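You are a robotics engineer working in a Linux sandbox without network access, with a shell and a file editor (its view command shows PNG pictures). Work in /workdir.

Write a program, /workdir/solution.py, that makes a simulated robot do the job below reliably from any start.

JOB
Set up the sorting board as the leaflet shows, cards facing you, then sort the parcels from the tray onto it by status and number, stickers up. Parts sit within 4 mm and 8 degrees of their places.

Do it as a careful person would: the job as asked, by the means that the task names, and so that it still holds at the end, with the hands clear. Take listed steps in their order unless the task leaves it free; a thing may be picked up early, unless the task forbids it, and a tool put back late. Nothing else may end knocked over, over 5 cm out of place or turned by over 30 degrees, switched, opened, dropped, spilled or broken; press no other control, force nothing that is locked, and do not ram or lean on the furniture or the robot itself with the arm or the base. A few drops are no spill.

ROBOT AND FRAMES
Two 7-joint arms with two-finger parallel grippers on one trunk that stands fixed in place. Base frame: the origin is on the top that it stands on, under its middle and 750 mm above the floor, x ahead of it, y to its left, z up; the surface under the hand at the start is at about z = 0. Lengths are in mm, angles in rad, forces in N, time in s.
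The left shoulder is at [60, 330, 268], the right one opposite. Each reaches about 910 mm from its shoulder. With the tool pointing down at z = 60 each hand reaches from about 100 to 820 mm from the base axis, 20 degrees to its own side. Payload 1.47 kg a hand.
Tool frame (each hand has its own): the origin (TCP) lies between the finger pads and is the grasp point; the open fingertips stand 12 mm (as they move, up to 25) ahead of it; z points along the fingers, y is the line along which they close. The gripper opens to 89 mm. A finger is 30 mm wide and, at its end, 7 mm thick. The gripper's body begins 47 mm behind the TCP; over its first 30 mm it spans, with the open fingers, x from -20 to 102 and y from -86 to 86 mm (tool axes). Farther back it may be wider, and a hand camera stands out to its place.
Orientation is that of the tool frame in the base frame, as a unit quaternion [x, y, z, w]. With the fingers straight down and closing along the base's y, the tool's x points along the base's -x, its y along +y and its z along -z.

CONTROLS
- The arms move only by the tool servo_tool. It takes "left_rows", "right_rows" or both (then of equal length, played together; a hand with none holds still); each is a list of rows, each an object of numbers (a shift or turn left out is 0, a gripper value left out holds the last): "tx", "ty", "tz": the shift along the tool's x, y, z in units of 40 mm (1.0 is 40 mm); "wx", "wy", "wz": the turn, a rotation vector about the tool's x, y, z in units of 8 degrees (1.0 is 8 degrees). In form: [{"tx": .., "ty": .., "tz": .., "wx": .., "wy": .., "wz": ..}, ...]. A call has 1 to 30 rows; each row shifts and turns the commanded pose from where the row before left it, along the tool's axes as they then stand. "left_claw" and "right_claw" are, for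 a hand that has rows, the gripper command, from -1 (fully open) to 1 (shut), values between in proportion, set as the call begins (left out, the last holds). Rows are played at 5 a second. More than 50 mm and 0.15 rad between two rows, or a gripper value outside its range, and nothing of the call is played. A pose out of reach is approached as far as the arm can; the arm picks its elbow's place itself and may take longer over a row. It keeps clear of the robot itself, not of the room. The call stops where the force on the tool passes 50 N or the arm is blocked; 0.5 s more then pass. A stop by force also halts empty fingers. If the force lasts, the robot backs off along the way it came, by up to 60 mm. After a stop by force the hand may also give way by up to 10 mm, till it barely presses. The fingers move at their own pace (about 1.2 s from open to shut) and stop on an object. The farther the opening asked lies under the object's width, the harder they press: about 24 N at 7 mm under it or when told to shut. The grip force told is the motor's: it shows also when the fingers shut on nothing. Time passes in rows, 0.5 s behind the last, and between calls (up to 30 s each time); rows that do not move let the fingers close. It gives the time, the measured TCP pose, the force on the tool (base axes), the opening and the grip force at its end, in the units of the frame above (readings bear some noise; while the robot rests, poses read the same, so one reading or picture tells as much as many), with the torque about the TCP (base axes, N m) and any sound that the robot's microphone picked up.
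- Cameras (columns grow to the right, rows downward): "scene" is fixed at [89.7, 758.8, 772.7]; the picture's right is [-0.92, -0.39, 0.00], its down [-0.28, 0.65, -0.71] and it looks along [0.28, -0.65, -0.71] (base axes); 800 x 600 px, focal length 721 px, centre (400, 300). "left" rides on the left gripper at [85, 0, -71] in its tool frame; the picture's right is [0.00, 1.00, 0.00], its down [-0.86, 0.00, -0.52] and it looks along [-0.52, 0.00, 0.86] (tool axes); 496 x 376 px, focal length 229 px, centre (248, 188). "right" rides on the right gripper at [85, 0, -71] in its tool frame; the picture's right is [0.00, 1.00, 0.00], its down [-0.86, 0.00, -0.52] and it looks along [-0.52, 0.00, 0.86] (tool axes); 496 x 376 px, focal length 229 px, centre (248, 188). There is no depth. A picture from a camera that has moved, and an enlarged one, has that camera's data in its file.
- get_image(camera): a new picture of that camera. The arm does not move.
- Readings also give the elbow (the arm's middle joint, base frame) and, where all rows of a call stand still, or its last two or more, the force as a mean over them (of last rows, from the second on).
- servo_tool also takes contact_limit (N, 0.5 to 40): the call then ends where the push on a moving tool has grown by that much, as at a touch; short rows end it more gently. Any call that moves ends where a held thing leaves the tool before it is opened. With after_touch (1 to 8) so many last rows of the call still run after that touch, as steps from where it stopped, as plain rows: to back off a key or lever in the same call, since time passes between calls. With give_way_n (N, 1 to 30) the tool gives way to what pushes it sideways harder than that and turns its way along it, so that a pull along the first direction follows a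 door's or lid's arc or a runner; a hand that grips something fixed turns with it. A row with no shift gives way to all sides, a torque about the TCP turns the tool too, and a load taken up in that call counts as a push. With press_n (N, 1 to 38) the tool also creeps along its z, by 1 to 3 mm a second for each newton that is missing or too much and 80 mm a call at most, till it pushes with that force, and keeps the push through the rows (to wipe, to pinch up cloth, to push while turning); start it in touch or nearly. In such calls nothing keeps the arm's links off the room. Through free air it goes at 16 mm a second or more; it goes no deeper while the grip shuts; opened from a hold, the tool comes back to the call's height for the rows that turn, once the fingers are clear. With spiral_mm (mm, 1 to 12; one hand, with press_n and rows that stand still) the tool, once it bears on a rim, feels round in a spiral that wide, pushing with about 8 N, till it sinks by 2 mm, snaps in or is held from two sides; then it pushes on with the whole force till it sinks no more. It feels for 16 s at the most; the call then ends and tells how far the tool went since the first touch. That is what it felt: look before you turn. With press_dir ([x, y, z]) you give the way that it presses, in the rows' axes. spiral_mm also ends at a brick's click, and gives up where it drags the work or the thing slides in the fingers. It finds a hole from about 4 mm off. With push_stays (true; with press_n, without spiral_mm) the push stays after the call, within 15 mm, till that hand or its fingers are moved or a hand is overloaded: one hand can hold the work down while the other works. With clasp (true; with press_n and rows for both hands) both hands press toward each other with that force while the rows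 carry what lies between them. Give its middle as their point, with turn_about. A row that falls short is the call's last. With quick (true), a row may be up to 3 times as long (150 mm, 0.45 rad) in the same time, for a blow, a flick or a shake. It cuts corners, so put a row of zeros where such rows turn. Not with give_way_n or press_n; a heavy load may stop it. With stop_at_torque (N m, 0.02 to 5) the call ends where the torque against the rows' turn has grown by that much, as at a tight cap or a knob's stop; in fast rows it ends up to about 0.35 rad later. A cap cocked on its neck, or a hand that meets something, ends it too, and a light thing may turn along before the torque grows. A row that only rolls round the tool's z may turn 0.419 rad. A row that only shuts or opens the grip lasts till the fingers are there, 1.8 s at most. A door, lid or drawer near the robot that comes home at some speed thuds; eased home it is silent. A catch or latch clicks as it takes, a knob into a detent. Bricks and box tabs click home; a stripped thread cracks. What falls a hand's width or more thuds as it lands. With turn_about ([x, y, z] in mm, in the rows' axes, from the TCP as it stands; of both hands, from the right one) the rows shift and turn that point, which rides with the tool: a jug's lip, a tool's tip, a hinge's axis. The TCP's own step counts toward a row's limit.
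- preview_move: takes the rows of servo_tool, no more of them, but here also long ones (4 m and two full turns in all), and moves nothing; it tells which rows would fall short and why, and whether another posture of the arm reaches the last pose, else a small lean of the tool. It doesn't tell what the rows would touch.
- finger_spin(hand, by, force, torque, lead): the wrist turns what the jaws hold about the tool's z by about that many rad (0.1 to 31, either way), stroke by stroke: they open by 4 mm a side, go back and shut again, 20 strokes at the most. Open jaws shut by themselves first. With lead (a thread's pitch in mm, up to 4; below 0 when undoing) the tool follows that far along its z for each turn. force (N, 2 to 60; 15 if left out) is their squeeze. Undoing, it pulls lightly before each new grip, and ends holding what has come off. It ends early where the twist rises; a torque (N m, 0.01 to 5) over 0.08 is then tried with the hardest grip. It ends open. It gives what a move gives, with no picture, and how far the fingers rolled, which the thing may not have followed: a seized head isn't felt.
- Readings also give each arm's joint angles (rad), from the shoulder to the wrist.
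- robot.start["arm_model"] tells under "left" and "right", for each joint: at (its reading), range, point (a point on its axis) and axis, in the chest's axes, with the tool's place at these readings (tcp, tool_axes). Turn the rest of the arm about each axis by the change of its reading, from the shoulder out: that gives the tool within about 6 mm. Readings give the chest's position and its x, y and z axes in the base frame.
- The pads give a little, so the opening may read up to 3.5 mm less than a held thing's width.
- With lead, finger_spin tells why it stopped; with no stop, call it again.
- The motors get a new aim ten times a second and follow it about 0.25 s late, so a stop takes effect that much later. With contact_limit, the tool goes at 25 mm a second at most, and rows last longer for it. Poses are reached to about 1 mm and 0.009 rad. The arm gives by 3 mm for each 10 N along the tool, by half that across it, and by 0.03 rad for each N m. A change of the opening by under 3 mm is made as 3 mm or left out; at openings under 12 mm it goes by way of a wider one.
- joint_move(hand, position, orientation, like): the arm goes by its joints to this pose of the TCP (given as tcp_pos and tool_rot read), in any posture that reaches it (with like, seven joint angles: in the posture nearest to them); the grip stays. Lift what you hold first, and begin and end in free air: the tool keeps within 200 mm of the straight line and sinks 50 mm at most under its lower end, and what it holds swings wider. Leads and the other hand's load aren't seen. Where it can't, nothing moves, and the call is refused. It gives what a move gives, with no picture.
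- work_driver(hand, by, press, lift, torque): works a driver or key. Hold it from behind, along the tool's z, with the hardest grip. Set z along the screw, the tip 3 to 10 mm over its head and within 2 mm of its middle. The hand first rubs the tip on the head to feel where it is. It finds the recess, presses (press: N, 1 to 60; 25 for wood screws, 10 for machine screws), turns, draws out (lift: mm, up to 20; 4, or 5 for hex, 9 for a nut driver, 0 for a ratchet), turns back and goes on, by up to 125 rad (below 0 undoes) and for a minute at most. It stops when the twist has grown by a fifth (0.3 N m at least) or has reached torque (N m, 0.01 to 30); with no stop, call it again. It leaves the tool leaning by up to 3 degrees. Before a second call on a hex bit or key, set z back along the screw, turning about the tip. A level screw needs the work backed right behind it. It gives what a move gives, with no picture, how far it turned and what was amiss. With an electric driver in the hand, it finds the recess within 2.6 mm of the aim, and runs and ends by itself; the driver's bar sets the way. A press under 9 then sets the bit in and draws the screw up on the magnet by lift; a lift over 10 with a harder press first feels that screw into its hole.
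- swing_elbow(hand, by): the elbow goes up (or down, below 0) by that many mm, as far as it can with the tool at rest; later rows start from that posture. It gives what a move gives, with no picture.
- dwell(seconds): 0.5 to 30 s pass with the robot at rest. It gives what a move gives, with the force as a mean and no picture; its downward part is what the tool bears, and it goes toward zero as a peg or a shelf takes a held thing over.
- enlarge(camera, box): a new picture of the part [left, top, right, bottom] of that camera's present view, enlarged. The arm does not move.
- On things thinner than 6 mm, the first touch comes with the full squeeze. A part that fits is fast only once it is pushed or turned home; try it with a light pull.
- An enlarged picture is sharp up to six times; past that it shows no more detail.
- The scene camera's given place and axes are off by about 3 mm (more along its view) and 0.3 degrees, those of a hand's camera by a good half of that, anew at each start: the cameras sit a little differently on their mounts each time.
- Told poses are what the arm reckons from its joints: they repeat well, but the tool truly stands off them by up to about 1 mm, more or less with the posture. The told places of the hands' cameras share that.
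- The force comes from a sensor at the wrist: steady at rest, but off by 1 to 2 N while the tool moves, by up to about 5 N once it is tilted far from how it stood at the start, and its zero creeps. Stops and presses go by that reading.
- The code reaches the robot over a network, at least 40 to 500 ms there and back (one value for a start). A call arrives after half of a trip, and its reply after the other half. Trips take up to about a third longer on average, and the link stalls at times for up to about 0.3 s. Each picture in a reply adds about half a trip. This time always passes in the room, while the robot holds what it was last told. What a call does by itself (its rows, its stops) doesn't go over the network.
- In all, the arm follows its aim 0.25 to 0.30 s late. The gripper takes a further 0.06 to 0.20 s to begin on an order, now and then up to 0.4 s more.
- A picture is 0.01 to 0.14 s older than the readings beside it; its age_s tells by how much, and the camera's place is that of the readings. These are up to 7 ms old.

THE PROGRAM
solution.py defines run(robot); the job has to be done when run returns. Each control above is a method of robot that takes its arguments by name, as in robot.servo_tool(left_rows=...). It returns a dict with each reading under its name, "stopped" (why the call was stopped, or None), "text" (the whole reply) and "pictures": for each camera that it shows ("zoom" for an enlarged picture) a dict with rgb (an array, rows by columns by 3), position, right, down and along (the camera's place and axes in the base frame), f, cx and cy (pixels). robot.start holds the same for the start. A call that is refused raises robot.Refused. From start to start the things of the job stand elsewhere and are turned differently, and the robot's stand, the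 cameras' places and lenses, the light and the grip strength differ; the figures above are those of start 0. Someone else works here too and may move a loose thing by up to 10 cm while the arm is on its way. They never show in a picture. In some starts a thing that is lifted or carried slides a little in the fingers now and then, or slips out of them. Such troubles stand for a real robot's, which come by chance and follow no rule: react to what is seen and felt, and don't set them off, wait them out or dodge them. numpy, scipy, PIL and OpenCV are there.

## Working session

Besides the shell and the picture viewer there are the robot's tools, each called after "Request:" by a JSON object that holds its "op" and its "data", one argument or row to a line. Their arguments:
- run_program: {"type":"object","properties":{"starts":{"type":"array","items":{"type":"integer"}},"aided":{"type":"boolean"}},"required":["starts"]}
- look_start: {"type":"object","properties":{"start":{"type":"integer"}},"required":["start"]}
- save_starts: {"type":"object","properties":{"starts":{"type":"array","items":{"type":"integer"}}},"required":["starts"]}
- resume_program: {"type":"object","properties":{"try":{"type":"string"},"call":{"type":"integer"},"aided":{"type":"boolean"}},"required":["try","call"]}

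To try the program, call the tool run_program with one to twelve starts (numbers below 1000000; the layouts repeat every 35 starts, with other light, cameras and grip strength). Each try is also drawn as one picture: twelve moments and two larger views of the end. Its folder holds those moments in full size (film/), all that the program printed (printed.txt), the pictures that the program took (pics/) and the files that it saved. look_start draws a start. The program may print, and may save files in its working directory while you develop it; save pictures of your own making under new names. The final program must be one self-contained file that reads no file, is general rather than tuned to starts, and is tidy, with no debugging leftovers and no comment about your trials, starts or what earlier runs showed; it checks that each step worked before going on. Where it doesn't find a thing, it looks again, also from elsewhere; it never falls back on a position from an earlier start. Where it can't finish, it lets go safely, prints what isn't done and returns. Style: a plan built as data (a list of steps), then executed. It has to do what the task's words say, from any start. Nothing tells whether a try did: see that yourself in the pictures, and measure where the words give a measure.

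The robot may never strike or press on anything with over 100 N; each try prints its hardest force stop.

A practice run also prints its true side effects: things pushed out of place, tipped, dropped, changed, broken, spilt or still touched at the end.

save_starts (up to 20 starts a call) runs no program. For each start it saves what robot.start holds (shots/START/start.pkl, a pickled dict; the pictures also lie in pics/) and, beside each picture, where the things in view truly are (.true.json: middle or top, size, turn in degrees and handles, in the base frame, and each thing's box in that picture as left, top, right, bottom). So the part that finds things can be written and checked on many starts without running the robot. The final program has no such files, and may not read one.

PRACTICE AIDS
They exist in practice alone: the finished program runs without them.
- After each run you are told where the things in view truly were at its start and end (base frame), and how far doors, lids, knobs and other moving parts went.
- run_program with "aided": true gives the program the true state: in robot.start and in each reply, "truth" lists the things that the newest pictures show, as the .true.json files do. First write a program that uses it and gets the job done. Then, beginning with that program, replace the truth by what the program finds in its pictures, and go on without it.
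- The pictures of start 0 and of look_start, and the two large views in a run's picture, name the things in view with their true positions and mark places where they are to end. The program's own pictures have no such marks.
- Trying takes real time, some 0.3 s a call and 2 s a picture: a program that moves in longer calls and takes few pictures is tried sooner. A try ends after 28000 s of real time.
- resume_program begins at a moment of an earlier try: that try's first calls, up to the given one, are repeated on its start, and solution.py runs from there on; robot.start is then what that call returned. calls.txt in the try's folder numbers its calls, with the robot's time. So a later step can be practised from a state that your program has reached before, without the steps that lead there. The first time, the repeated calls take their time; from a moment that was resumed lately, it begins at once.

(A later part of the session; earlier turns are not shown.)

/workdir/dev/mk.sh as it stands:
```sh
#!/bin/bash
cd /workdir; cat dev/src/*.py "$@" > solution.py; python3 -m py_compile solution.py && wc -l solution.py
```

```bash
cd /workdir && cat dev/trace.py dev/res.py dev/r.py dev/off.py dev/t3.py dev/ed.py dev/pr.sh dev/lg.sh dev/pics.py dev/slips.py
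```

```text
# ======== dev harness
import time as _time, traceback as _tb, builtins as _bi
np.set_printoptions(suppress=True,precision=2,linewidth=200)
_log=None; _T=[0,0,0]; _truth={}; _R={}
def L(*a):
    _log.write(f'[{_T[0]:.0f}s c{_T[1]} p{_T[2]}] '+' '.join(S(x) for x in a)+'\n'); _log.flush()
def S(x):
    if isinstance(x,np.ndarray) and x.shape==(4,4):
        return '<'+' '.join(f'{v:.1f}' for v in [*x[:3,3],*Rotation.from_matrix(x[:3,:3]).as_euler('ZYX',degrees=True)])+'>'
    if isinstance(x,Arm): return x.side
    if isinstance(x,Step): return x.label
    if isinstance(x,Part): return x.name
    if isinstance(x,(View,Job)): return ''
    if isinstance(x,Sighting): return str(x.lines.per_side())
    if isinstance(x,(list,tuple)): return '('+', '.join(S(v) for v in x)+')'
    if isinstance(x,float): return f'{x:.2f}'
    return str(x)
def print(*a): L('PRINT',*a)
class _Robot:
    def __init__(s,r): s.r=r; s.start=r.start; s.Refused=r.Refused; s.note(r.start)
    def note(s,rep):
        if 'truth' in rep:
            new={(t['name'],*t['centre'],t.get('yaw'),t.get('tilt'),*t['size']) for t in rep['truth']}
            for n in sorted(new,key=str):
                if n not in _truth: _truth[n]=1; L('   TRUTH',*[str(v) for v in n])
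    def __getattr__(s,n):
        def f(**k):
            t0=_time.time(); s0=_T[0]
            try: rep=getattr(s.r,n)(**k)
            except s.r.Refused as e: L('REFUSED',n,e); raise
            _T[1]+=1; _T[0]=rep.get('t',_T[0]); _T[2]+=bool(rep.get('pictures'))
            a=_R.setdefault(n,[0,0,0]); a[0]+=1; a[1]+=round(_time.time()-t0,2); a[2]+=_T[0]-s0
            if n in('servo_tool','joint_move'):
                h=k.get('hand') or ('left' if 'left_rows' in k else 'right')
                p=frame(*rep[h+'_tcp_pos']); p[:3,:3]=Rotation.from_quat(rep[h+'_tool_rot']).as_matrix()
                L('      .',n[0],h[0],len(k.get(h+'_rows',[])),{a:round(b,2) for a,b in k.items() if isinstance(b,(int,float))} or '',p@FLIP,'F',np.array(rep[h+'_force']),'w',rep[h+'_gripper_width'],'q',np.round([*rep[h+'_joint angles'],*np.round(rep[h+'_elbow'])],1),*[l for l in rep['text'].replace('the force on the tool changed by as much as was asked','TOUCH').split('\n') if not l.startswith(('left_','right_','t:','chest')) and 'joints allow' not in l])
            s.note(rep); rep.pop('truth',None); return rep
        return f
def _trace(o,n,pre=False):
    f=o[n] if isinstance(o,dict) else getattr(o,n,None)
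    if f is None: return
    def g(*a,**k):
        if pre: L('>>',n,*a)
        r=f(*a,**k)
        if not pre: L('  ',n,*(a if n!='fit' else a[1:2]),'->',r)
        return r
    if isinstance(o,dict): o[n]=g
    else: setattr(o,n,g)
for _n in ('search_board','camera_mount'): _trace(globals(),_n)
_fit=fit; _bf=best_fit; _depth=[0]
def fit(*a):
    r=_fit(*a)
    if not _depth[0]: L('   fit',a[1],'->',r)
    return r
def best_fit(*a):
    _depth[0]=1; r=_bf(*a); _depth[0]=0; L('   bfit',a[1][0],'->',r[0],r[1][0],support(r[1])); return r
_mh=Job.measure_held
def _measure_held(self,part):
    b=self.held; _mh(self,part); L('   in_hand',part,b,'->',self.held if self.held is not b else 'NONE')
Job.measure_held=_measure_held
for _n in ('find','choose_grip','pick','lower'): _trace(Job,_n)
for _n in ('put','put_back','check'): _trace(Job,_n,True)
_insp=Job.inspect
def _inspect(self,step,*a,**k):
    r=_insp(self,step,*a,**k); L('   inspect',step,r,inverse(step.place@frame(z=step.part.height))@self.placed[step] if step in self.placed else '','board',self.board,'sticker',getattr(step.part,'sticker','')); return r
Job.inspect=_inspect
_run=run
def run(robot):
    global _log
    _log=open('log.txt','w'); t=_time.time(); c=_time.process_time()
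    try: _run(_Robot(robot))
    except Exception: L('CRASH',_tb.format_exc()); _bi.print(_tb.format_exc()[-600:])
    L('END real',_time.time()-t,'cpu',_time.process_time()-c,_time.strftime('%H:%M:%S',_time.gmtime(t)),{k:np.round(v) for k,v in _R.items()})

# ======== resume harness: RES set below
def _exec(self):
    for arm,m in zip(self.arms,RES['mounts']): arm.mount=frame(*m)
    self.board=frame(*RES['board']); self.arm=self.arms[RES['arm']]
    for i in RES['placed']: s=self.plan[i]; self.placed[s]=s.place@frame(z=s.part.height)
    if 'pre' in RES: RES['pre'](self)
    for i in RES['do']:
        if not self.persist(self.plan[i].label,self.put,self.plan[i]): break
Job.execute=_exec
_ai=Arm.__init__
def _arm_init(self,robot,side):
    if side not in robot.start.get('pictures',{}): robot.start.setdefault('pictures',{})[side]=robot.get_image(camera=side)['pictures'][side]
    robot.start.setdefault('arm_model',{s:{'point':[[60,330*g,0]]} for s,g in (('left',1),('right',-1))})
    _ai(self,robot,side)
Arm.__init__=_arm_init
def _drops(self):
    for i,(x,y,yaw,roll) in zip((5,6,7,8),((20,150,90,10),(0,50,95,-10),(-20,-85,20,0),(-60,-330,60,12))):
        step=self.plan[i]; part=step.part; pose=self.find(part); arm,grip,turn=self.choose_grip(step,pose); self.use(arm)
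        self.pick(part,pose,grip); self.hover(part,self.board@frame(x,y,0,yaw,0,roll)); self.let_go(part)
    for x,y in ((0,100),(-40,-250)):
        for dx,dy in ((0,0),(110,0),(0,110),(-110,0),(0,-110)):
            self.look_down_on(*(self.board@frame(x+dx,y+dy))[:2,3],420); L('PANO')
RES=dict(mounts=[(1.3, 1.5, -1.8, -0.0, 0.0, 0.1),(-0.5, 1.7, -0.2, 0.1, 0.1, -0.1)],board=(375.6, 0.8, -0.0, -2.5, 0.0, 0.0),arm=1,placed=range(5),do=[],pre=_drops)
import sys,glob,time,pickle,re,json,os; sys.path.insert(0,'/workdir/dev')
from v import save
exec(''.join(open(f).read() for f in sorted(glob.glob('/workdir/dev/src/*.py'))))
np.set_printoptions(suppress=True,precision=2,linewidth=200)
def S(x): return 'None' if x is None else '<'+' '.join(f'{v:.1f}' for v in [*x[:3,3],*Rotation.from_matrix(x[:3,:3]).as_euler('ZYX',degrees=True)])+'>'
def poses(l): return [frame(*map(float,x.split())) for x in re.findall(r'<([-\d. ]+)>',l)]
class Run:
    def __init__(s,d):
        s.d=d; s.fs=sorted([f for f in glob.glob(f'/workdir/runs/{d}/pics/*.png') if not f.split('/')[-1].startswith('000')],key=lambda f:int(f.split('/')[-1].split('_')[0]))
        s.lines=[l for l in open(f'/workdir/runs/{d}/log.txt') if l[0]=='[']; s.mount={}; s.hand={}; m={'l':np.eye(4),'r':np.eye(4)}; h='l'; hp=None
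        k=re.search(r'RES=dict\(mounts=(\[.*?\])',open(f'/workdir/runs/{d}/solution.py').read())
        if k: m=dict(zip('lr',[frame(*x) for x in eval(k[1])]))
        for l in s.lines:
            p=s.p(l)
            for q in range(max(s.mount,default=0)+1,p+1): s.mount[q]=m[h]; s.hand[q]=hp
            k=re.search(r'\. [sj] (\w) ',l)
            if k: h=k[1]; hp=poses(l)[0]
            if 'camera_mount' in l and '->' in l: m[h]=poses(l.split('->')[1])[0]
    def p(s,l): return int(re.search(r' p(\d+)\]',l)[1])
    def view(s,p):
        f=s.fs[p-1+len(s.fs)-max(s.mount)]; j=json.load(open(f[:-3]+'json')); j['rgb']=cv2.imread(f)[...,::-1]
        return View.of(j,s.mount[p])
    def grep(s,pat): return [(s.p(l),l) for l in s.lines if re.search(pat,l)]
def mont(ims,cols,f='/workdir/dev/a.png',g=.8):
    ims=[np.clip(i,0,255) for i in ims]; ims+=[ims[0]*0]*(-len(ims)%cols)
    save(f,np.vstack([np.hstack(ims[i:i+cols]) for i in range(0,len(ims),cols)]),g)
def pano(R,p):
    u,l=R.view(p),R.view(p+1); return replace(u,rgb=np.vstack([u.rgb,l.rgb]))
def runs(*pre): return [d.split('/')[-1] for p in pre for d in sorted(glob.glob(f'/workdir/runs/{p}_start*'))]
def pmap(f,xs):
    import multiprocessing as mp
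    with mp.Pool(min(len(xs),os.cpu_count())) as P: return P.map(f,xs,1)
from off import *
R=Run('017_start23'); b=frame(375.6,.8,0,-2.5)
others=[(Divider(),b@frame(DIVIDER_X,y,59.3)) for y in DIVIDER_Y]
A=[pano(R,p) for p in range(25,35,2)]; B=[pano(R,p) for p in range(35,45,2)]
R2=Run('013_start7'); C=[pano(R2,p) for p in (21,24,26)]
jobs=[(Card('yellow'),A[1:],(395,150),others),(Card('blue'),A[1:],(375,50),others),(Card('green'),A[1:],(355,-85),others),(Card('red'),B[1:],(300,-330),others),(Card('green'),B[1:],(500,-300),others),(Divider(),A[1:],(400,150),others),(Divider(),C,(320,-52),[])]
def go(i):
    t=time.time(); P=jobs[i][0]; p,s=search_fallen(*jobs[i]); return f'{P.name} {S(p@frame(z=-P.height/2))} up {p[:3,2]} {s:.1f} {time.time()-t:.1f}s'
for l in pmap(go,range(len(jobs))): print(l)
def sub(f,*pairs):
    p='/workdir/dev/src/'+f; s=open(p).read()
    for a,b in zip(pairs[::2],pairs[1::2]):
        assert a in s,(f,a); s=s.replace(a,b)
    open(p,'w').write(s)
#!/bin/bash
for d in $(ls -d runs/$1_start* | sort -V); do echo "== ${d#runs/} $(grep -E 'END' $d/log.txt | cut -c1-52)"; grep -E 'PRINT|CRASH' $d/log.txt | sed -E 's/^\[[0-9]+s (c[0-9]+) (p[0-9]+)\] PRINT/\1 \2/' | cut -c1-${2:-90}; done
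#!/bin/bash
# lg.sh run c0 c1 [grep -v pattern]
awk -v a=$2 -v b=$3 '{split($2,x,"c"); if (x[2]+0>=a && x[2]+0<=b) print}' runs/$1/log.txt | grep -vE "${4:-XXXX}" | sed -E "s/^\[[0-9]+s //; s/ q \[[^]]*\]//; s/  +/ /g; s/'contact_limit'/c/; s/'(left|right)_claw'/claw/; s/\((left|right) hand\): TOUCH.*/TOUCH/; s/-0\.0\b/0/g; s/\.0\b//g" | cut -c1-${W:-170}
import sys,glob,cv2,numpy as np
# usage: pics.py run cols idx... (idx = picture count p in the log)
d=sys.argv[1]; cols=int(sys.argv[2]); fs=[f for f in sorted(glob.glob(f'runs/{d}/pics/*.png'),key=lambda f:int(f.split('/')[-1].split('_')[0])) if not f.split('/')[-1].startswith('000')]
ims=[]
import re; fs=fs[len(fs)-int(re.findall(r' p(\d+)\]',open(f'runs/{d}/log.txt').read())[-1]):]
for i in sys.argv[3:]:
    im=cv2.resize(cv2.imread(fs[int(i)-1]),(496,376)); im=(255*(im/255.)**.75).astype(np.uint8); cv2.putText(im,i,(4,18),0,.6,(0,255,255),2); ims.append(im)
ims+=[ims[0]*0]*(-len(ims)%cols)
cv2.imwrite('dev/a.png',np.vstack([np.hstack(ims[i:i+cols]) for i in range(0,len(ims),cols)]))
import sys,glob,re
for f in sorted(glob.glob(f'runs/{sys.argv[1]}_start*/log.txt')):
    L=open(f).read().split('\n')
    for i,l in enumerate(L):
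        if '. s ' in l and 'held thing left' in l:
            c=re.search(r' c(\d+) ',l)[1]
            pick=[k for k in L[:i] if ' pick ' in k][-1]
            T=[' '.join(k.split('TRUTH')[1].replace('.0','').split()[1:7]) for k in L[i:i+12] if 'TRUTH' in k and int(re.search(r' c(\d+) ',k)[1])<=int(c)+2]
            print(f.split('/')[1][9:],'c'+c,'pick c'+re.search(r' c(\d+) ',pick)[1],re.search(r'pick +([^<]+)',pick)[1],'from',' '.join(pick.split('->')[1].split()[:2]),'hand',' '.join(re.search('<(.*?)>',l)[1].split()[:4]),re.search(r'row \d+',l)[0],'thud'*('thud' in l),T[-3:])
```

View /workdir/start0/pics/000_scene.png

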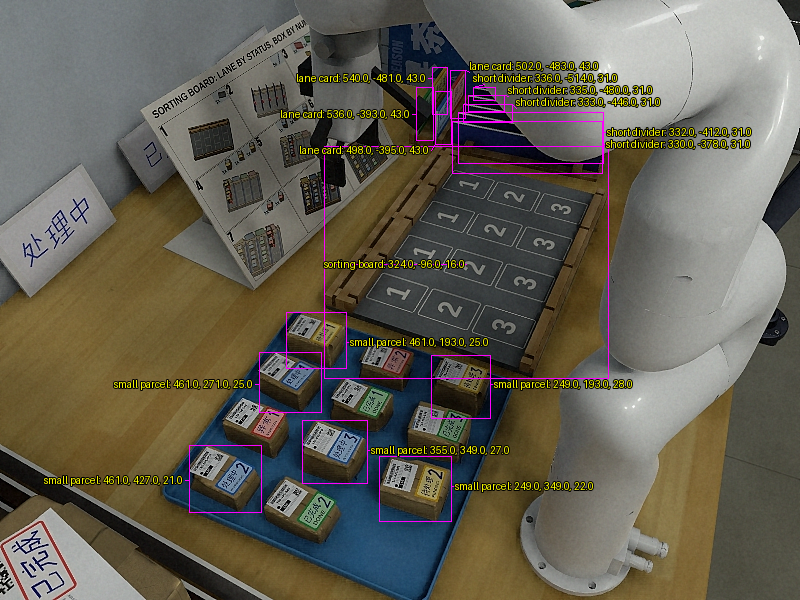

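```bash
cd /workdir && cp -r dev/src /tmp/src_v3 && dev/mk.sh dev/trace.py
```

```text
1249 solution.py
```

Request:
{"op": "run_program", "data": {
  "starts": [34,59,105,106,107,108,109,110,111,112,113,114],
  "aided": true
}}

```text
start 34: the program ran to its end; ended at 1107 s after 739 calls; force stops 0; side effects: none; picture: runs/018_start34/film.png
truly, at the start (base frame, mm): sorting board middle [354.0, -39.0, 16.0], turned -88.0 degrees; short divider middle [298.0, -318.0, 31.0], turned -89.0 degrees; short divider middle [299.0, -352.0, 31.0], turned -89.0 degrees; short divider middle [300.0, -386.0, 31.0], turned -89.0 degrees; short divider middle [301.0, -420.0, 31.0], turned -89.0 degrees; short divider middle [302.0, -454.0, 31.0], turned -89.0 degrees; lane card middle [506.0, -425.0, 43.0], turned -89.0 degrees; lane card middle [466.0, -338.0, 43.0], turned -89.0 degrees; lane card middle [504.0, -337.0, 43.0], turned -89.0 degrees; lane card middle [468.0, -426.0, 43.0], turned -89.0 degrees; small parcel middle [461.0, 243.0, 25.0], turned -91.0 degrees; small parcel middle [249.0, 399.0, 22.0], turned -86.0 degrees; small parcel middle [249.0, 243.0, 28.0], turned -91.0 degrees; small parcel middle [461.0, 321.0, 25.0], turned -94.0 degrees; small parcel middle [461.0, 477.0, 21.0], turned -93.0 degrees; small parcel middle [355.0, 399.0, 27.0], turned -88.0 degrees
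truly, at the end (base frame, mm): sorting board middle [354.0, -39.0, 16.0], turned -88.0 degrees; short divider middle [333.0, 160.0, 37.0], turned -88.0 degrees; short divider middle [337.0, 60.0, 37.0], turned -88.0 degrees; short divider middle [341.0, -40.0, 37.0], turned -88.0 degrees; short divider middle [344.0, -139.0, 37.0], turned -88.0 degrees; short divider middle [348.0, -239.0, 37.0], turned -88.0 degrees; lane card middle [493.0, 116.0, 49.0], turned -88.0 degrees; lane card middle [496.0, 15.0, 49.0], turned -88.0 degrees; lane card middle [500.0, -84.0, 49.0], turned -88.0 degrees; small parcel middle [421.0, 112.0, 35.0], turned -88.0 degrees; small parcel middle [337.0, 109.0, 32.0], turned -88.0 degrees; small parcel middle [253.0, 106.0, 38.0], turned -88.0 degrees; small parcel middle [340.0, 9.0, 31.0], turned -88.0 degrees; small parcel middle [256.0, 6.0, 37.0], turned -88.0 degrees; small parcel middle [427.0, -88.0, 34.0], turned -88.0 degrees; small parcel middle [344.0, -92.0, 30.0], turned -88.0 degrees

start 59: the program ran to its end; ended at 1322 s after 716 calls; force stops 0; side effects: none; picture: runs/018_start59/film.png
truly, at the start (base frame, mm): sorting board middle [335.0, -194.0, 16.0], turned -92.0 degrees; short divider middle [271.0, -475.0, 31.0], turned -85.0 degrees; short divider middle [274.0, -508.0, 31.0], turned -85.0 degrees; short divider middle [277.0, -542.0, 31.0], turned -85.0 degrees; short divider middle [280.0, -576.0, 31.0], turned -85.0 degrees; short divider middle [283.0, -610.0, 31.0], turned -85.0 degrees; lane card middle [485.0, -568.0, 43.0], turned -85.0 degrees; lane card middle [439.0, -484.0, 43.0], turned -85.0 degrees; lane card middle [477.0, -481.0, 43.0], turned -85.0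 degrees; lane card middle [447.0, -572.0, 43.0], turned -85.0 degrees; small parcel middle [461.0, 93.0, 25.0], turned -91.0 degrees; small parcel middle [249.0, 249.0, 22.0], turned -86.0 degrees; small parcel middle [249.0, 93.0, 28.0], turned -91.0 degrees; small parcel middle [461.0, 171.0, 25.0], turned -94.0 degrees; small parcel middle [461.0, 327.0, 21.0], turned -93.0 degrees; small parcel middle [355.0, 249.0, 27.0], turned -88.0 degrees
truly, at the end (base frame, mm): sorting board middle [335.0, -194.0, 16.0], turned -92.0 degrees; short divider middle [328.0, 7.0, 37.0], turned -92.0 degrees; short divider middle [325.0, -93.0, 37.0], turned -92.0 degrees; short divider middle [322.0, -193.0, 37.0], turned -92.0 degrees; short divider middle [319.0, -293.0, 37.0], turned -92.0 degrees; short divider middle [317.0, -394.0, 37.0], turned -92.0 degrees; lane card middle [481.0, -148.0, 49.0], turned -91.0 degrees; lane card middle [479.0, -250.0, 49.0], turned -92.0 degrees; lane card middle [476.0, -349.0, 49.0], turned -92.0 degrees; small parcel middle [411.0, -47.0, 35.0], turned -92.0 degrees; small parcel middle [328.0, -45.0, 32.0], turned -93.0 degrees; small parcel middle [244.0, -43.0, 38.0], turned -92.0 degrees; small parcel middle [408.0, -148.0, 35.0], turned -92.0 degrees; small parcel middle [324.0, -145.0, 31.0], turned -92.0 degrees; small parcel middle [241.0, -142.0, 37.0], turned -92.0 degrees; small parcel middle [406.0, -245.0, 34.0], turned -92.0 degrees

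start 105: the program ran to its end; ended at 1292 s after 695 calls; force stops 0; side effects: none; picture: runs/018_start105/film.png
truly, at the start (base frame, mm): sorting board middle [324.0, -97.0, 16.0], turned -91.0 degrees; short divider middle [330.0, -378.0, 31.0], turned -88.0 degrees; short divider middle [332.0, -412.0, 31.0], turned -88.0 degrees; short divider middle [333.0, -446.0, 31.0], turned -88.0 degrees; short divider middle [335.0, -480.0, 31.0], turned -88.0 degrees; short divider middle [336.0, -514.0, 31.0], turned -88.0 degrees; lane card middle [540.0, -481.0, 43.0], turned -88.0 degrees; lane card middle [498.0, -395.0, 43.0], turned -88.0 degrees; lane card middle [536.0, -394.0, 43.0], turned -88.0 degrees; lane card middle [502.0, -483.0, 43.0], turned -88.0 degrees; small parcel middle [461.0, 193.0, 25.0], turned -91.0 degrees; small parcel middle [249.0, 349.0, 22.0], turned -86.0 degrees; small parcel middle [249.0, 193.0, 28.0], turned -91.0 degrees; small parcel middle [461.0, 271.0, 25.0], turned -94.0 degrees; small parcel middle [461.0, 427.0, 21.0], turned -93.0 degrees; small parcel middle [355.0, 349.0, 27.0], turned -88.0 degrees
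truly, at the end (base frame, mm): sorting board middle [324.0, -97.0, 16.0], turned -91.0 degrees; short divider middle [316.0, 104.0, 37.0], turned -91.0 degrees; short divider middle [314.0, 4.0, 37.0], turned -91.0 degrees; short divider middle [312.0, -96.0, 37.0], turned -91.0 degrees; short divider middle [310.0, -195.0, 37.0], turned -91.0 degrees; short divider middle [307.0, -296.0, 37.0], turned -92.0 degrees; lane card middle [473.0, 49.0, 49.0], turned -91.0 degrees; lane card middle [471.0, -50.0, 49.0], turned -91.0 degrees; lane card middle [469.0, -150.0, 49.0], turned -91.0 degrees; lane card middle [465.0, -251.0, 49.0], turned -91.0 degrees; small parcel middle [401.0, 51.0, 35.0], turned -91.0 degrees; small parcel middle [317.0, 53.0, 32.0], turned -92.0 degrees; small parcel middle [233.0, 55.0, 38.0], turned -91.0 degrees; small parcel middle [398.0, -49.0, 35.0], turned -89.0 degrees; small parcel middle [314.0, -47.0, 31.0], turned -91.0 degrees; small parcel middle [231.0, -45.0, 37.0], turned -90.0 degrees

start 106: the program ran to its end; ended at 955 s after 686 calls; force stops 0; side effects: none; picture: runs/018_start106/film.png
truly, at the start (base frame, mm): sorting board middle [356.0, -2.0, 16.0], turned -91.0 degrees; short divider middle [350.0, -270.0, 31.0], turned -90.0 degrees; short divider middle [350.0, -304.0, 31.0], turned -90.0 degrees; short divider middle [350.0, -338.0, 31.0], turned -90.0 degrees; short divider middle [350.0, -372.0, 31.0], turned -90.0 degrees; short divider middle [351.0, -406.0, 31.0], turned -90.0 degrees; lane card middle [555.0, -382.0, 43.0], turned -90.0 degrees; lane card middle [517.0, -294.0, 43.0], turned -90.0 degrees; lane card middle [555.0, -294.0, 43.0], turned -90.0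 degrees; lane card middle [517.0, -382.0, 43.0], turned -90.0 degrees; small parcel middle [461.0, 293.0, 25.0], turned -91.0 degrees; small parcel middle [249.0, 449.0, 22.0], turned -86.0 degrees; small parcel middle [249.0, 293.0, 28.0], turned -91.0 degrees; small parcel middle [461.0, 371.0, 25.0], turned -94.0 degrees; small parcel middle [461.0, 527.0, 21.0], turned -93.0 degrees; small parcel middle [355.0, 449.0, 27.0], turned -88.0 degrees
truly, at the end (base frame, mm): sorting board middle [356.0, -2.0, 16.0], turned -91.0 degrees; short divider middle [346.0, 199.0, 37.0], turned -91.0 degrees; short divider middle [344.0, 98.0, 37.0], turned -91.0 degrees; short divider middle [344.0, -2.0, 37.0], turned -90.0 degrees; short divider middle [343.0, -101.0, 37.0], turned -91.0 degrees; short divider middle [340.0, -201.0, 37.0], turned -91.0 degrees; lane card middle [503.0, 146.0, 49.0], turned -91.0 degrees; lane card middle [503.0, 46.0, 49.0], turned -91.0 degrees; lane card middle [501.0, -55.0, 49.0], turned -91.0 degrees; lane card middle [499.0, -155.0, 49.0], turned -91.0 degrees; small parcel middle [431.0, 145.0, 35.0], turned -91.0 degrees; small parcel middle [347.0, 146.0, 32.0], turned -91.0 degrees; small parcel middle [263.0, 150.0, 38.0], turned -91.0 degrees; small parcel middle [430.0, 45.0, 35.0], turned -91.0 degrees; small parcel middle [345.0, 46.0, 31.0], turned -91.0 degrees; small parcel middle [261.0, 48.0, 37.0], turned -91.0 degrees

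start 107: the program ran to its end; ended at 1084 s after 705 calls; force stops 0; side effects: none; picture: runs/018_start107/film.png
truly, at the start (base frame, mm): sorting board middle [276.0, -1.0, 16.0], turned -93.0 degrees; short divider middle [313.0, -275.0, 31.0], turned -88.0 degrees; short divider middle [314.0, -309.0, 31.0], turned -88.0 degrees; short divider middle [315.0, -343.0, 31.0], turned -88.0 degrees; short divider middle [316.0, -377.0, 31.0], turned -88.0 degrees; short divider middle [318.0, -411.0, 31.0], turned -88.0 degrees; lane card middle [522.0, -379.0, 43.0], turned -88.0 degrees; lane card middle [480.0, -293.0, 43.0], turned -88.0 degrees; lane card middle [518.0, -292.0, 43.0], turned -88.0 degrees; lane card middle [484.0, -381.0, 43.0], turned -88.0 degrees; small parcel middle [461.0, 293.0, 25.0], turned -91.0 degrees; small parcel middle [249.0, 449.0, 22.0], turned -86.0 degrees; small parcel middle [249.0, 293.0, 28.0], turned -91.0 degrees; small parcel middle [468.0, 365.0, 25.0], turned 85.0 degrees; small parcel middle [461.0, 527.0, 21.0], turned -93.0 degrees; small parcel middle [355.0, 449.0, 27.0], turned -88.0 degrees
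truly, at the end (base frame, mm): sorting board middle [276.0, -1.0, 16.0], turned -93.0 degrees; short divider middle [272.0, 201.0, 37.0], turned -93.0 degrees; short divider middle [267.0, 100.0, 37.0], turned -93.0 degrees; short divider middle [263.0, 1.0, 37.0], turned -93.0 degrees; short divider middle [258.0, -99.0, 37.0], turned -93.0 degrees; short divider middle [254.0, -199.0, 37.0], turned -93.0 degrees; lane card middle [429.0, 144.0, 49.0], turned -92.0 degrees; lane card middle [424.0, 43.0, 49.0], turned -93.0 degrees; lane card middle [418.0, -58.0, 49.0], turned -93.0 degrees; lane card middle [414.0, -157.0, 49.0], turned -93.0 degrees; small parcel middle [355.0, 146.0, 35.0], turned -93.0 degrees; small parcel middle [272.0, 149.0, 32.0], turned -93.0 degrees; small parcel middle [188.0, 154.0, 38.0], turned -93.0 degrees; small parcel middle [349.0, 46.0, 35.0], turned -93.0 degrees; small parcel middle [268.0, 50.0, 31.0], turned -93.0 degrees; small parcel middle [183.0, 54.0, 37.0], turned -93.0 degrees

start 108: the program ran to its end; ended at 1227 s after 686 calls; force stops 0; side effects: none; picture: runs/018_start108/film.png
truly, at the start (base frame, mm): sorting board middle [317.0, 1.0, 16.0], turned -89.0 degrees; short divider middle [337.0, -264.0, 31.0], turned -88.0 degrees; short divider middle [339.0, -298.0, 31.0], turned -88.0 degrees; short divider middle [340.0, -332.0, 31.0], turned -88.0 degrees; short divider middle [342.0, -365.0, 31.0], turned -88.0 degrees; short divider middle [343.0, -399.0, 31.0], turned -88.0 degrees; lane card middle [547.0, -367.0, 43.0], turned -88.0 degrees; lane card middle [505.0, -281.0, 43.0], turned -88.0 degrees; lane card middle [543.0, -279.0, 43.0], turned -88.0 degrees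; lane card middle [509.0, -368.0, 43.0], turned -88.0 degrees; small parcel middle [461.0, 293.0, 25.0], turned -91.0 degrees; small parcel middle [249.0, 449.0, 22.0], turned -86.0 degrees; small parcel middle [249.0, 293.0, 28.0], turned -91.0 degrees; small parcel middle [461.0, 371.0, 25.0], turned -94.0 degrees; small parcel middle [461.0, 527.0, 21.0], turned -93.0 degrees; small parcel middle [355.0, 449.0, 27.0], turned -88.0 degrees
truly, at the end (base frame, mm): sorting board middle [317.0, 1.0, 16.0], turned -89.0 degrees; short divider middle [301.0, 200.0, 37.0], turned -89.0 degrees; short divider middle [303.0, 101.0, 37.0], turned -89.0 degrees; short divider middle [305.0, 0.0, 37.0], turned -89.0 degrees; short divider middle [307.0, -99.0, 37.0], turned -89.0 degrees; short divider middle [308.0, -200.0, 37.0], turned -89.0 degrees; lane card middle [460.0, 154.0, 49.0], turned -89.0 degrees; lane card middle [461.0, 55.0, 49.0], turned -89.0 degrees; lane card middle [464.0, -46.0, 49.0], turned -89.0 degrees; lane card middle [466.0, -146.0, 49.0], turned -89.0 degrees; small parcel middle [387.0, 154.0, 35.0], turned -89.0 degrees; small parcel middle [303.0, 152.0, 32.0], turned -89.0 degrees; small parcel middle [219.0, 149.0, 38.0], turned -89.0 degrees; small parcel middle [390.0, 54.0, 35.0], turned -88.0 degrees; small parcel middle [305.0, 52.0, 31.0], turned -89.0 degrees; small parcel middle [221.0, 51.0, 37.0], turned -88.0 degrees

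start 109: the program ran to its end; ended at 1022 s after 706 calls; force stops 0; side effects: none; picture: runs/018_start109/film.png
truly, at the start (base frame, mm): sorting board middle [360.0, 11.0, 16.0], turned -90.0 degrees; short divider middle [325.0, -265.0, 31.0], turned -89.0 degrees; short divider middle [326.0, -299.0, 31.0], turned -89.0 degrees; short divider middle [326.0, -333.0, 31.0], turned -89.0 degrees; short divider middle [327.0, -367.0, 31.0], turned -89.0 degrees; short divider middle [328.0, -401.0, 31.0], turned -89.0 degrees; lane card middle [532.0, -373.0, 43.0], turned -89.0 degrees; lane card middle [492.0, -286.0, 43.0], turned -89.0 degrees; lane card middle [530.0, -285.0, 43.0], turned -89.0 degrees; lane card middle [494.0, -374.0, 43.0], turned -89.0 degrees; small parcel middle [461.0, 293.0, 25.0], turned -91.0 degrees; small parcel middle [249.0, 449.0, 22.0], turned -86.0 degrees; small parcel middle [249.0, 293.0, 28.0], turned -91.0 degrees; small parcel middle [461.0, 371.0, 25.0], turned -94.0 degrees; small parcel middle [461.0, 527.0, 21.0], turned -93.0 degrees; small parcel middle [355.0, 449.0, 27.0], turned -88.0 degrees
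truly, at the end (base frame, mm): sorting board middle [360.0, 11.0, 16.0], turned -90.0 degrees; short divider middle [347.0, 211.0, 37.0], turned -90.0 degrees; short divider middle [347.0, 111.0, 37.0], turned -90.0 degrees; short divider middle [347.0, 11.0, 37.0], turned -90.0 degrees; short divider middle [348.0, -89.0, 37.0], turned -90.0 degrees; short divider middle [348.0, -189.0, 37.0], turned -90.0 degrees; lane card middle [505.0, 160.0, 49.0], turned -90.0 degrees; lane card middle [505.0, 62.0, 49.0], turned -90.0 degrees; lane card middle [505.0, -39.0, 49.0], turned -90.0 degrees; lane card middle [506.0, -139.0, 49.0], turned -90.0 degrees; small parcel middle [432.0, 160.0, 35.0], turned -90.0 degrees; small parcel middle [348.0, 159.0, 32.0], turned -90.0 degrees; small parcel middle [264.0, 159.0, 38.0], turned -90.0 degrees; small parcel middle [433.0, 60.0, 35.0], turned -89.0 degrees; small parcel middle [348.0, 60.0, 31.0], turned -90.0 degrees; small parcel middle [265.0, 59.0, 37.0], turned -90.0 degrees

start 110: the program ran to its end; ended at 1035 s after 686 calls; force stops 0; side effects: none; picture: runs/018_start110/film.png
truly, at the start (base frame, mm): sorting board middle [370.0, 7.0, 16.0], turned -86.0 degrees; short divider middle [329.0, -267.0, 31.0], turned -93.0 degrees; short divider middle [328.0, -301.0, 31.0], turned -93.0 degrees; short divider middle [326.0, -335.0, 31.0], turned -93.0 degrees; short divider middle [324.0, -369.0, 31.0], turned -93.0 degrees; short divider middle [323.0, -403.0, 31.0], turned -93.0 degrees; lane card middle [528.0, -389.0, 43.0], turned -93.0 degrees; lane card middle [495.0, -299.0, 43.0], turned -93.0 degrees; lane card middle [533.0, -301.0, 43.0], turned -93.0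 degrees; lane card middle [491.0, -387.0, 43.0], turned -93.0 degrees; small parcel middle [461.0, 293.0, 25.0], turned -91.0 degrees; small parcel middle [249.0, 449.0, 22.0], turned -86.0 degrees; small parcel middle [249.0, 293.0, 28.0], turned -91.0 degrees; small parcel middle [461.0, 371.0, 25.0], turned -94.0 degrees; small parcel middle [461.0, 527.0, 21.0], turned -93.0 degrees; small parcel middle [355.0, 449.0, 27.0], turned -88.0 degrees
truly, at the end (base frame, mm): sorting board middle [370.0, 7.0, 16.0], turned -86.0 degrees; short divider middle [345.0, 207.0, 37.0], turned -86.0 degrees; short divider middle [352.0, 106.0, 37.0], turned -86.0 degrees; short divider middle [357.0, 7.0, 37.0], turned -86.0 degrees; short divider middle [364.0, -94.0, 37.0], turned -86.0 degrees; short divider middle [369.0, -192.0, 37.0], turned -86.0 degrees; lane card middle [506.0, 165.0, 49.0], turned -87.0 degrees; lane card middle [512.0, 67.0, 49.0], turned -86.0 degrees; lane card middle [518.0, -34.0, 49.0], turned -86.0 degrees; lane card middle [524.0, -133.0, 49.0], turned -86.0 degrees; small parcel middle [433.0, 160.0, 35.0], turned -87.0 degrees; small parcel middle [350.0, 155.0, 32.0], turned -88.0 degrees; small parcel middle [265.0, 151.0, 38.0], turned -87.0 degrees; small parcel middle [441.0, 60.0, 35.0], turned -86.0 degrees; small parcel middle [355.0, 55.0, 31.0], turned -86.0 degrees; small parcel middle [272.0, 50.0, 37.0], turned -86.0 degrees

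start 111: the program ran to its end; ended at 1000 s after 717 calls; force stops 0; side effects: none; picture: runs/018_start111/film.png
truly, at the start (base frame, mm): sorting board middle [310.0, 28.0, 16.0], turned 1.0 degrees; short divider middle [329.0, -276.0, 31.0], turned -85.0 degrees; short divider middle [332.0, -310.0, 31.0], turned -85.0 degrees; short divider middle [334.0, -344.0, 31.0], turned -85.0 degrees; short divider middle [337.0, -377.0, 31.0], turned -85.0 degrees; short divider middle [340.0, -411.0, 31.0], turned -85.0 degrees; lane card middle [542.0, -371.0, 43.0], turned -85.0 degrees; lane card middle [497.0, -287.0, 43.0], turned -85.0 degrees; lane card middle [535.0, -284.0, 43.0], turned -85.0 degrees; lane card middle [504.0, -374.0, 43.0], turned -85.0 degrees; small parcel middle [461.0, 293.0, 25.0], turned -91.0 degrees; small parcel middle [249.0, 449.0, 22.0], turned -86.0 degrees; small parcel middle [249.0, 293.0, 28.0], turned -91.0 degrees; small parcel middle [656.0, 406.0, 21.0], turned -22.0 degrees; small parcel middle [461.0, 527.0, 21.0], turned -93.0 degrees; small parcel middle [355.0, 449.0, 27.0], turned -88.0 degrees
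truly, at the end (base frame, mm): sorting board middle [310.0, 28.0, 16.0], turned 1.0 degrees; short divider middle [110.0, 13.0, 37.0], turned 1.0 degrees; short divider middle [210.0, 14.0, 37.0], turned 1.0 degrees; short divider middle [310.0, 15.0, 37.0], turned 0.0 degrees; short divider middle [410.0, 17.0, 37.0], turned 0.0 degrees; short divider middle [509.0, 17.0, 37.0], turned 1.0 degrees; lane card middle [159.0, 171.0, 49.0], turned 0.0 degrees; lane card middle [259.0, 173.0, 49.0], turned 1.0 degrees; lane card middle [359.0, 173.0, 49.0], turned 1.0 degrees; lane card middle [459.0, 174.0, 49.0], turned 0.0 degrees; small parcel middle [159.0, 98.0, 35.0], turned 1.0 degrees; small parcel middle [160.0, 12.0, 32.0], turned -1.0 degrees; small parcel middle [161.0, -68.0, 38.0], turned 0.0 degrees; small parcel middle [259.0, 98.0, 35.0], turned 2.0 degrees; small parcel middle [260.0, 16.0, 31.0], turned 1.0 degrees; small parcel middle [262.0, -70.0, 37.0], turned 2.0 degrees

start 112: the program ran to its end; ended at 1241 s after 816 calls; force stops 0; side effects: none; picture: runs/018_start112/film.png
truly, at the start (base frame, mm): sorting board middle [336.0, -187.0, 16.0], turned -90.0 degrees; short divider middle [264.0, -475.0, 31.0], turned -87.0 degrees; short divider middle [266.0, -509.0, 31.0], turned -87.0 degrees; short divider middle [268.0, -543.0, 31.0], turned -87.0 degrees; short divider middle [270.0, -577.0, 31.0], turned -87.0 degrees; short divider middle [272.0, -611.0, 31.0], turned -87.0 degrees; lane card middle [475.0, -574.0, 43.0], turned -87.0 degrees; lane card middle [432.0, -489.0, 43.0], turned -87.0 degrees; lane card middle [470.0, -486.0, 43.0], turned -87.0 degrees; lane card middle [437.0,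 -577.0, 43.0], turned -87.0 degrees; small parcel middle [461.0, 93.0, 25.0], turned -91.0 degrees; small parcel middle [249.0, 249.0, 22.0], turned -86.0 degrees; small parcel middle [249.0, 93.0, 28.0], turned -91.0 degrees; small parcel middle [461.0, 171.0, 25.0], turned -94.0 degrees; small parcel middle [461.0, 327.0, 21.0], turned -93.0 degrees; small parcel middle [355.0, 249.0, 27.0], turned -88.0 degrees
truly, at the end (base frame, mm): sorting board middle [336.0, -187.0, 16.0], turned -90.0 degrees; short divider middle [323.0, 12.0, 37.0], turned -90.0 degrees; short divider middle [324.0, -87.0, 37.0], turned -90.0 degrees; short divider middle [323.0, -188.0, 37.0], turned -90.0 degrees; short divider middle [324.0, -287.0, 37.0], turned -90.0 degrees; short divider middle [321.0, -388.0, 37.0], turned -90.0 degrees; lane card middle [482.0, -38.0, 49.0], turned -90.0 degrees; lane card middle [481.0, -138.0, 49.0], turned -90.0 degrees; lane card middle [480.0, -238.0, 49.0], turned -90.0 degrees; lane card middle [480.0, -338.0, 49.0], turned -90.0 degrees; small parcel middle [409.0, -38.0, 35.0], turned -90.0 degrees; small parcel middle [326.0, -37.0, 32.0], turned -91.0 degrees; small parcel middle [241.0, -37.0, 38.0], turned -90.0 degrees; small parcel middle [408.0, -137.0, 35.0], turned -90.0 degrees; small parcel middle [325.0, -136.0, 31.0], turned -90.0 degrees; small parcel middle [241.0, -137.0, 37.0], turned -90.0 degrees

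start 113: the program ran to its end; ended at 1196 s after 692 calls; force stops 0; side effects: none; picture: runs/018_start113/film.png
truly, at the start (base frame, mm): sorting board middle [348.0, 7.0, 16.0], turned -88.0 degrees; short divider middle [321.0, -279.0, 31.0], turned -87.0 degrees; short divider middle [322.0, -312.0, 31.0], turned -87.0 degrees; short divider middle [324.0, -346.0, 31.0], turned -87.0 degrees; short divider middle [326.0, -380.0, 31.0], turned -87.0 degrees; short divider middle [327.0, -414.0, 31.0], turned -87.0 degrees; lane card middle [531.0, -381.0, 43.0], turned -87.0 degrees; lane card middle [489.0, -295.0, 43.0], turned -87.0 degrees; lane card middle [527.0, -293.0, 43.0], turned -87.0 degrees; lane card middle [493.0, -382.0, 43.0], turned -87.0 degrees; small parcel middle [461.0, 293.0, 25.0], turned -91.0 degrees; small parcel middle [249.0, 449.0, 22.0], turned -86.0 degrees; small parcel middle [249.0, 293.0, 28.0], turned -91.0 degrees; small parcel middle [461.0, 371.0, 25.0], turned -94.0 degrees; small parcel middle [461.0, 527.0, 21.0], turned -93.0 degrees; small parcel middle [355.0, 449.0, 27.0], turned -88.0 degrees
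truly, at the end (base frame, mm): sorting board middle [348.0, 7.0, 16.0], turned -88.0 degrees; short divider middle [328.0, 208.0, 37.0], turned -88.0 degrees; short divider middle [333.0, 108.0, 37.0], turned -88.0 degrees; short divider middle [336.0, 8.0, 37.0], turned -88.0 degrees; short divider middle [338.0, -93.0, 37.0], turned -88.0 degrees; short divider middle [342.0, -193.0, 37.0], turned -88.0 degrees; lane card middle [488.0, 162.0, 49.0], turned -88.0 degrees; lane card middle [492.0, 62.0, 49.0], turned -88.0 degrees; lane card middle [494.0, -38.0, 49.0], turned -88.0 degrees; lane card middle [498.0, -138.0, 49.0], turned -88.0 degrees; small parcel middle [415.0, 159.0, 35.0], turned -88.0 degrees; small parcel middle [332.0, 156.0, 32.0], turned -89.0 degrees; small parcel middle [248.0, 152.0, 38.0], turned -88.0 degrees; small parcel middle [419.0, 59.0, 35.0], turned -87.0 degrees; small parcel middle [335.0, 55.0, 31.0], turned -88.0 degrees; small parcel middle [251.0, 53.0, 37.0], turned -86.0 degrees

start 114: the program ran to its end; ended at 1074 s after 716 calls; force stops 0; side effects: none; picture: runs/018_start114/film.png
truly, at the start (base frame, mm): sorting board middle [360.0, 0.0, 16.0], turned -90.0 degrees; short divider middle [346.0, -277.0, 31.0], turned -88.0 degrees; short divider middle [348.0, -311.0, 31.0], turned -88.0 degrees; short divider middle [349.0, -345.0, 31.0], turned -88.0 degrees; short divider middle [350.0, -379.0, 31.0], turned -88.0 degrees; short divider middle [352.0, -413.0, 31.0], turned -88.0 degrees; lane card middle [555.0, -381.0, 43.0], turned -88.0 degrees; lane card middle [514.0, -295.0, 43.0], turned -88.0 degrees; lane card middle [552.0, -293.0, 43.0], turned -88.0 degrees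; lane card middle [517.0, -383.0, 43.0], turned -88.0 degrees; small parcel middle [461.0, 293.0, 25.0], turned -91.0 degrees; small parcel middle [249.0, 449.0, 22.0], turned -86.0 degrees; small parcel middle [249.0, 293.0, 28.0], turned -91.0 degrees; small parcel middle [461.0, 371.0, 25.0], turned -94.0 degrees; small parcel middle [461.0, 527.0, 21.0], turned -93.0 degrees; small parcel middle [355.0, 449.0, 27.0], turned -88.0 degrees
truly, at the end (base frame, mm): sorting board middle [360.0, 0.0, 16.0], turned -90.0 degrees; short divider middle [347.0, 200.0, 37.0], turned -90.0 degrees; short divider middle [346.0, 100.0, 37.0], turned -90.0 degrees; short divider middle [348.0, 0.0, 37.0], turned -90.0 degrees; short divider middle [345.0, -100.0, 37.0], turned -90.0 degrees; short divider middle [345.0, -200.0, 37.0], turned -90.0 degrees; lane card middle [505.0, 150.0, 49.0], turned -90.0 degrees; lane card middle [505.0, 50.0, 49.0], turned -91.0 degrees; lane card middle [504.0, -49.0, 49.0], turned -90.0 degrees; lane card middle [504.0, -151.0, 49.0], turned -91.0 degrees; small parcel middle [434.0, 150.0, 35.0], turned -90.0 degrees; small parcel middle [349.0, 150.0, 32.0], turned -91.0 degrees; small parcel middle [263.0, 150.0, 38.0], turned -91.0 degrees; small parcel middle [432.0, 49.0, 35.0], turned -88.0 degrees; small parcel middle [348.0, 50.0, 31.0], turned -90.0 degrees; small parcel middle [264.0, 52.0, 37.0], turned -89.0 degrees
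```

```bash
cd /workdir && dev/pr.sh 018 120; python3 dev/slips.py 018
```

```text
== 018_start34 [1107s c739 p279] END real 1654.39 cpu 110.06 05:50:
c568 p189 green parcel 3: the green parcel 3 isn't where it was
c739 p279 Done.
== 018_start59 [1322s c715 p264] END real 1805.63 cpu 97.22 05:50:2
c715 p264 Done.
== 018_start105 [1292s c695 p262] END real 1752.57 cpu 98.46 05:50:4
c695 p262 Done.
== 018_start106 [955s c686 p260] END real 1458.65 cpu 105.13 05:51:0
c686 p260 Done.
== 018_start107 [1084s c705 p267] END real 1625.57 cpu 108.22 05:50:
c705 p267 Done.
== 018_start108 [1227s c686 p260] END real 1719.19 cpu 100.27 05:50:
c686 p260 Done.
== 018_start109 [1022s c706 p270] END real 1545.50 cpu 109.94 05:50:
c637 p222 divider 5: the fingers met something
c706 p270 Done.
== 018_start110 [1035s c686 p260] END real 1533.99 cpu 106.59 05:50:
c686 p260 Done.
== 018_start111 [1000s c717 p276] END real 1565.38 cpu 104.50 05:51:
c492 p168 green parcel 1: the green parcel 1 isn't where it was
c717 p276 Done.
== 018_start112 [1241s c815 p304] END real 1814.67 cpu 109.44 05:51:
c143 p45 divider 3: it doesn't sit in its place
c815 p304 Done.
== 018_start113 [1196s c692 p262] END real 1680.74 cpu 100.81 05:50:
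c692 p262 Done.
== 018_start114 [1074s c716 p269] END real 1588.69 cpu 108.91 05:51:
c155 p49 divider 4: stopped in row 5 (right hand): the held thing left the tool; the commanded pose is now the measured 
c716 p269 Done.
114 c153 pick c152 divider  from <350.4 -380.8 hand 403.1 -379.3 141.4 1.9 row 5  ['divider 351 -380 31 -88 1', 'divider 351 -379 31 -88 0']
```

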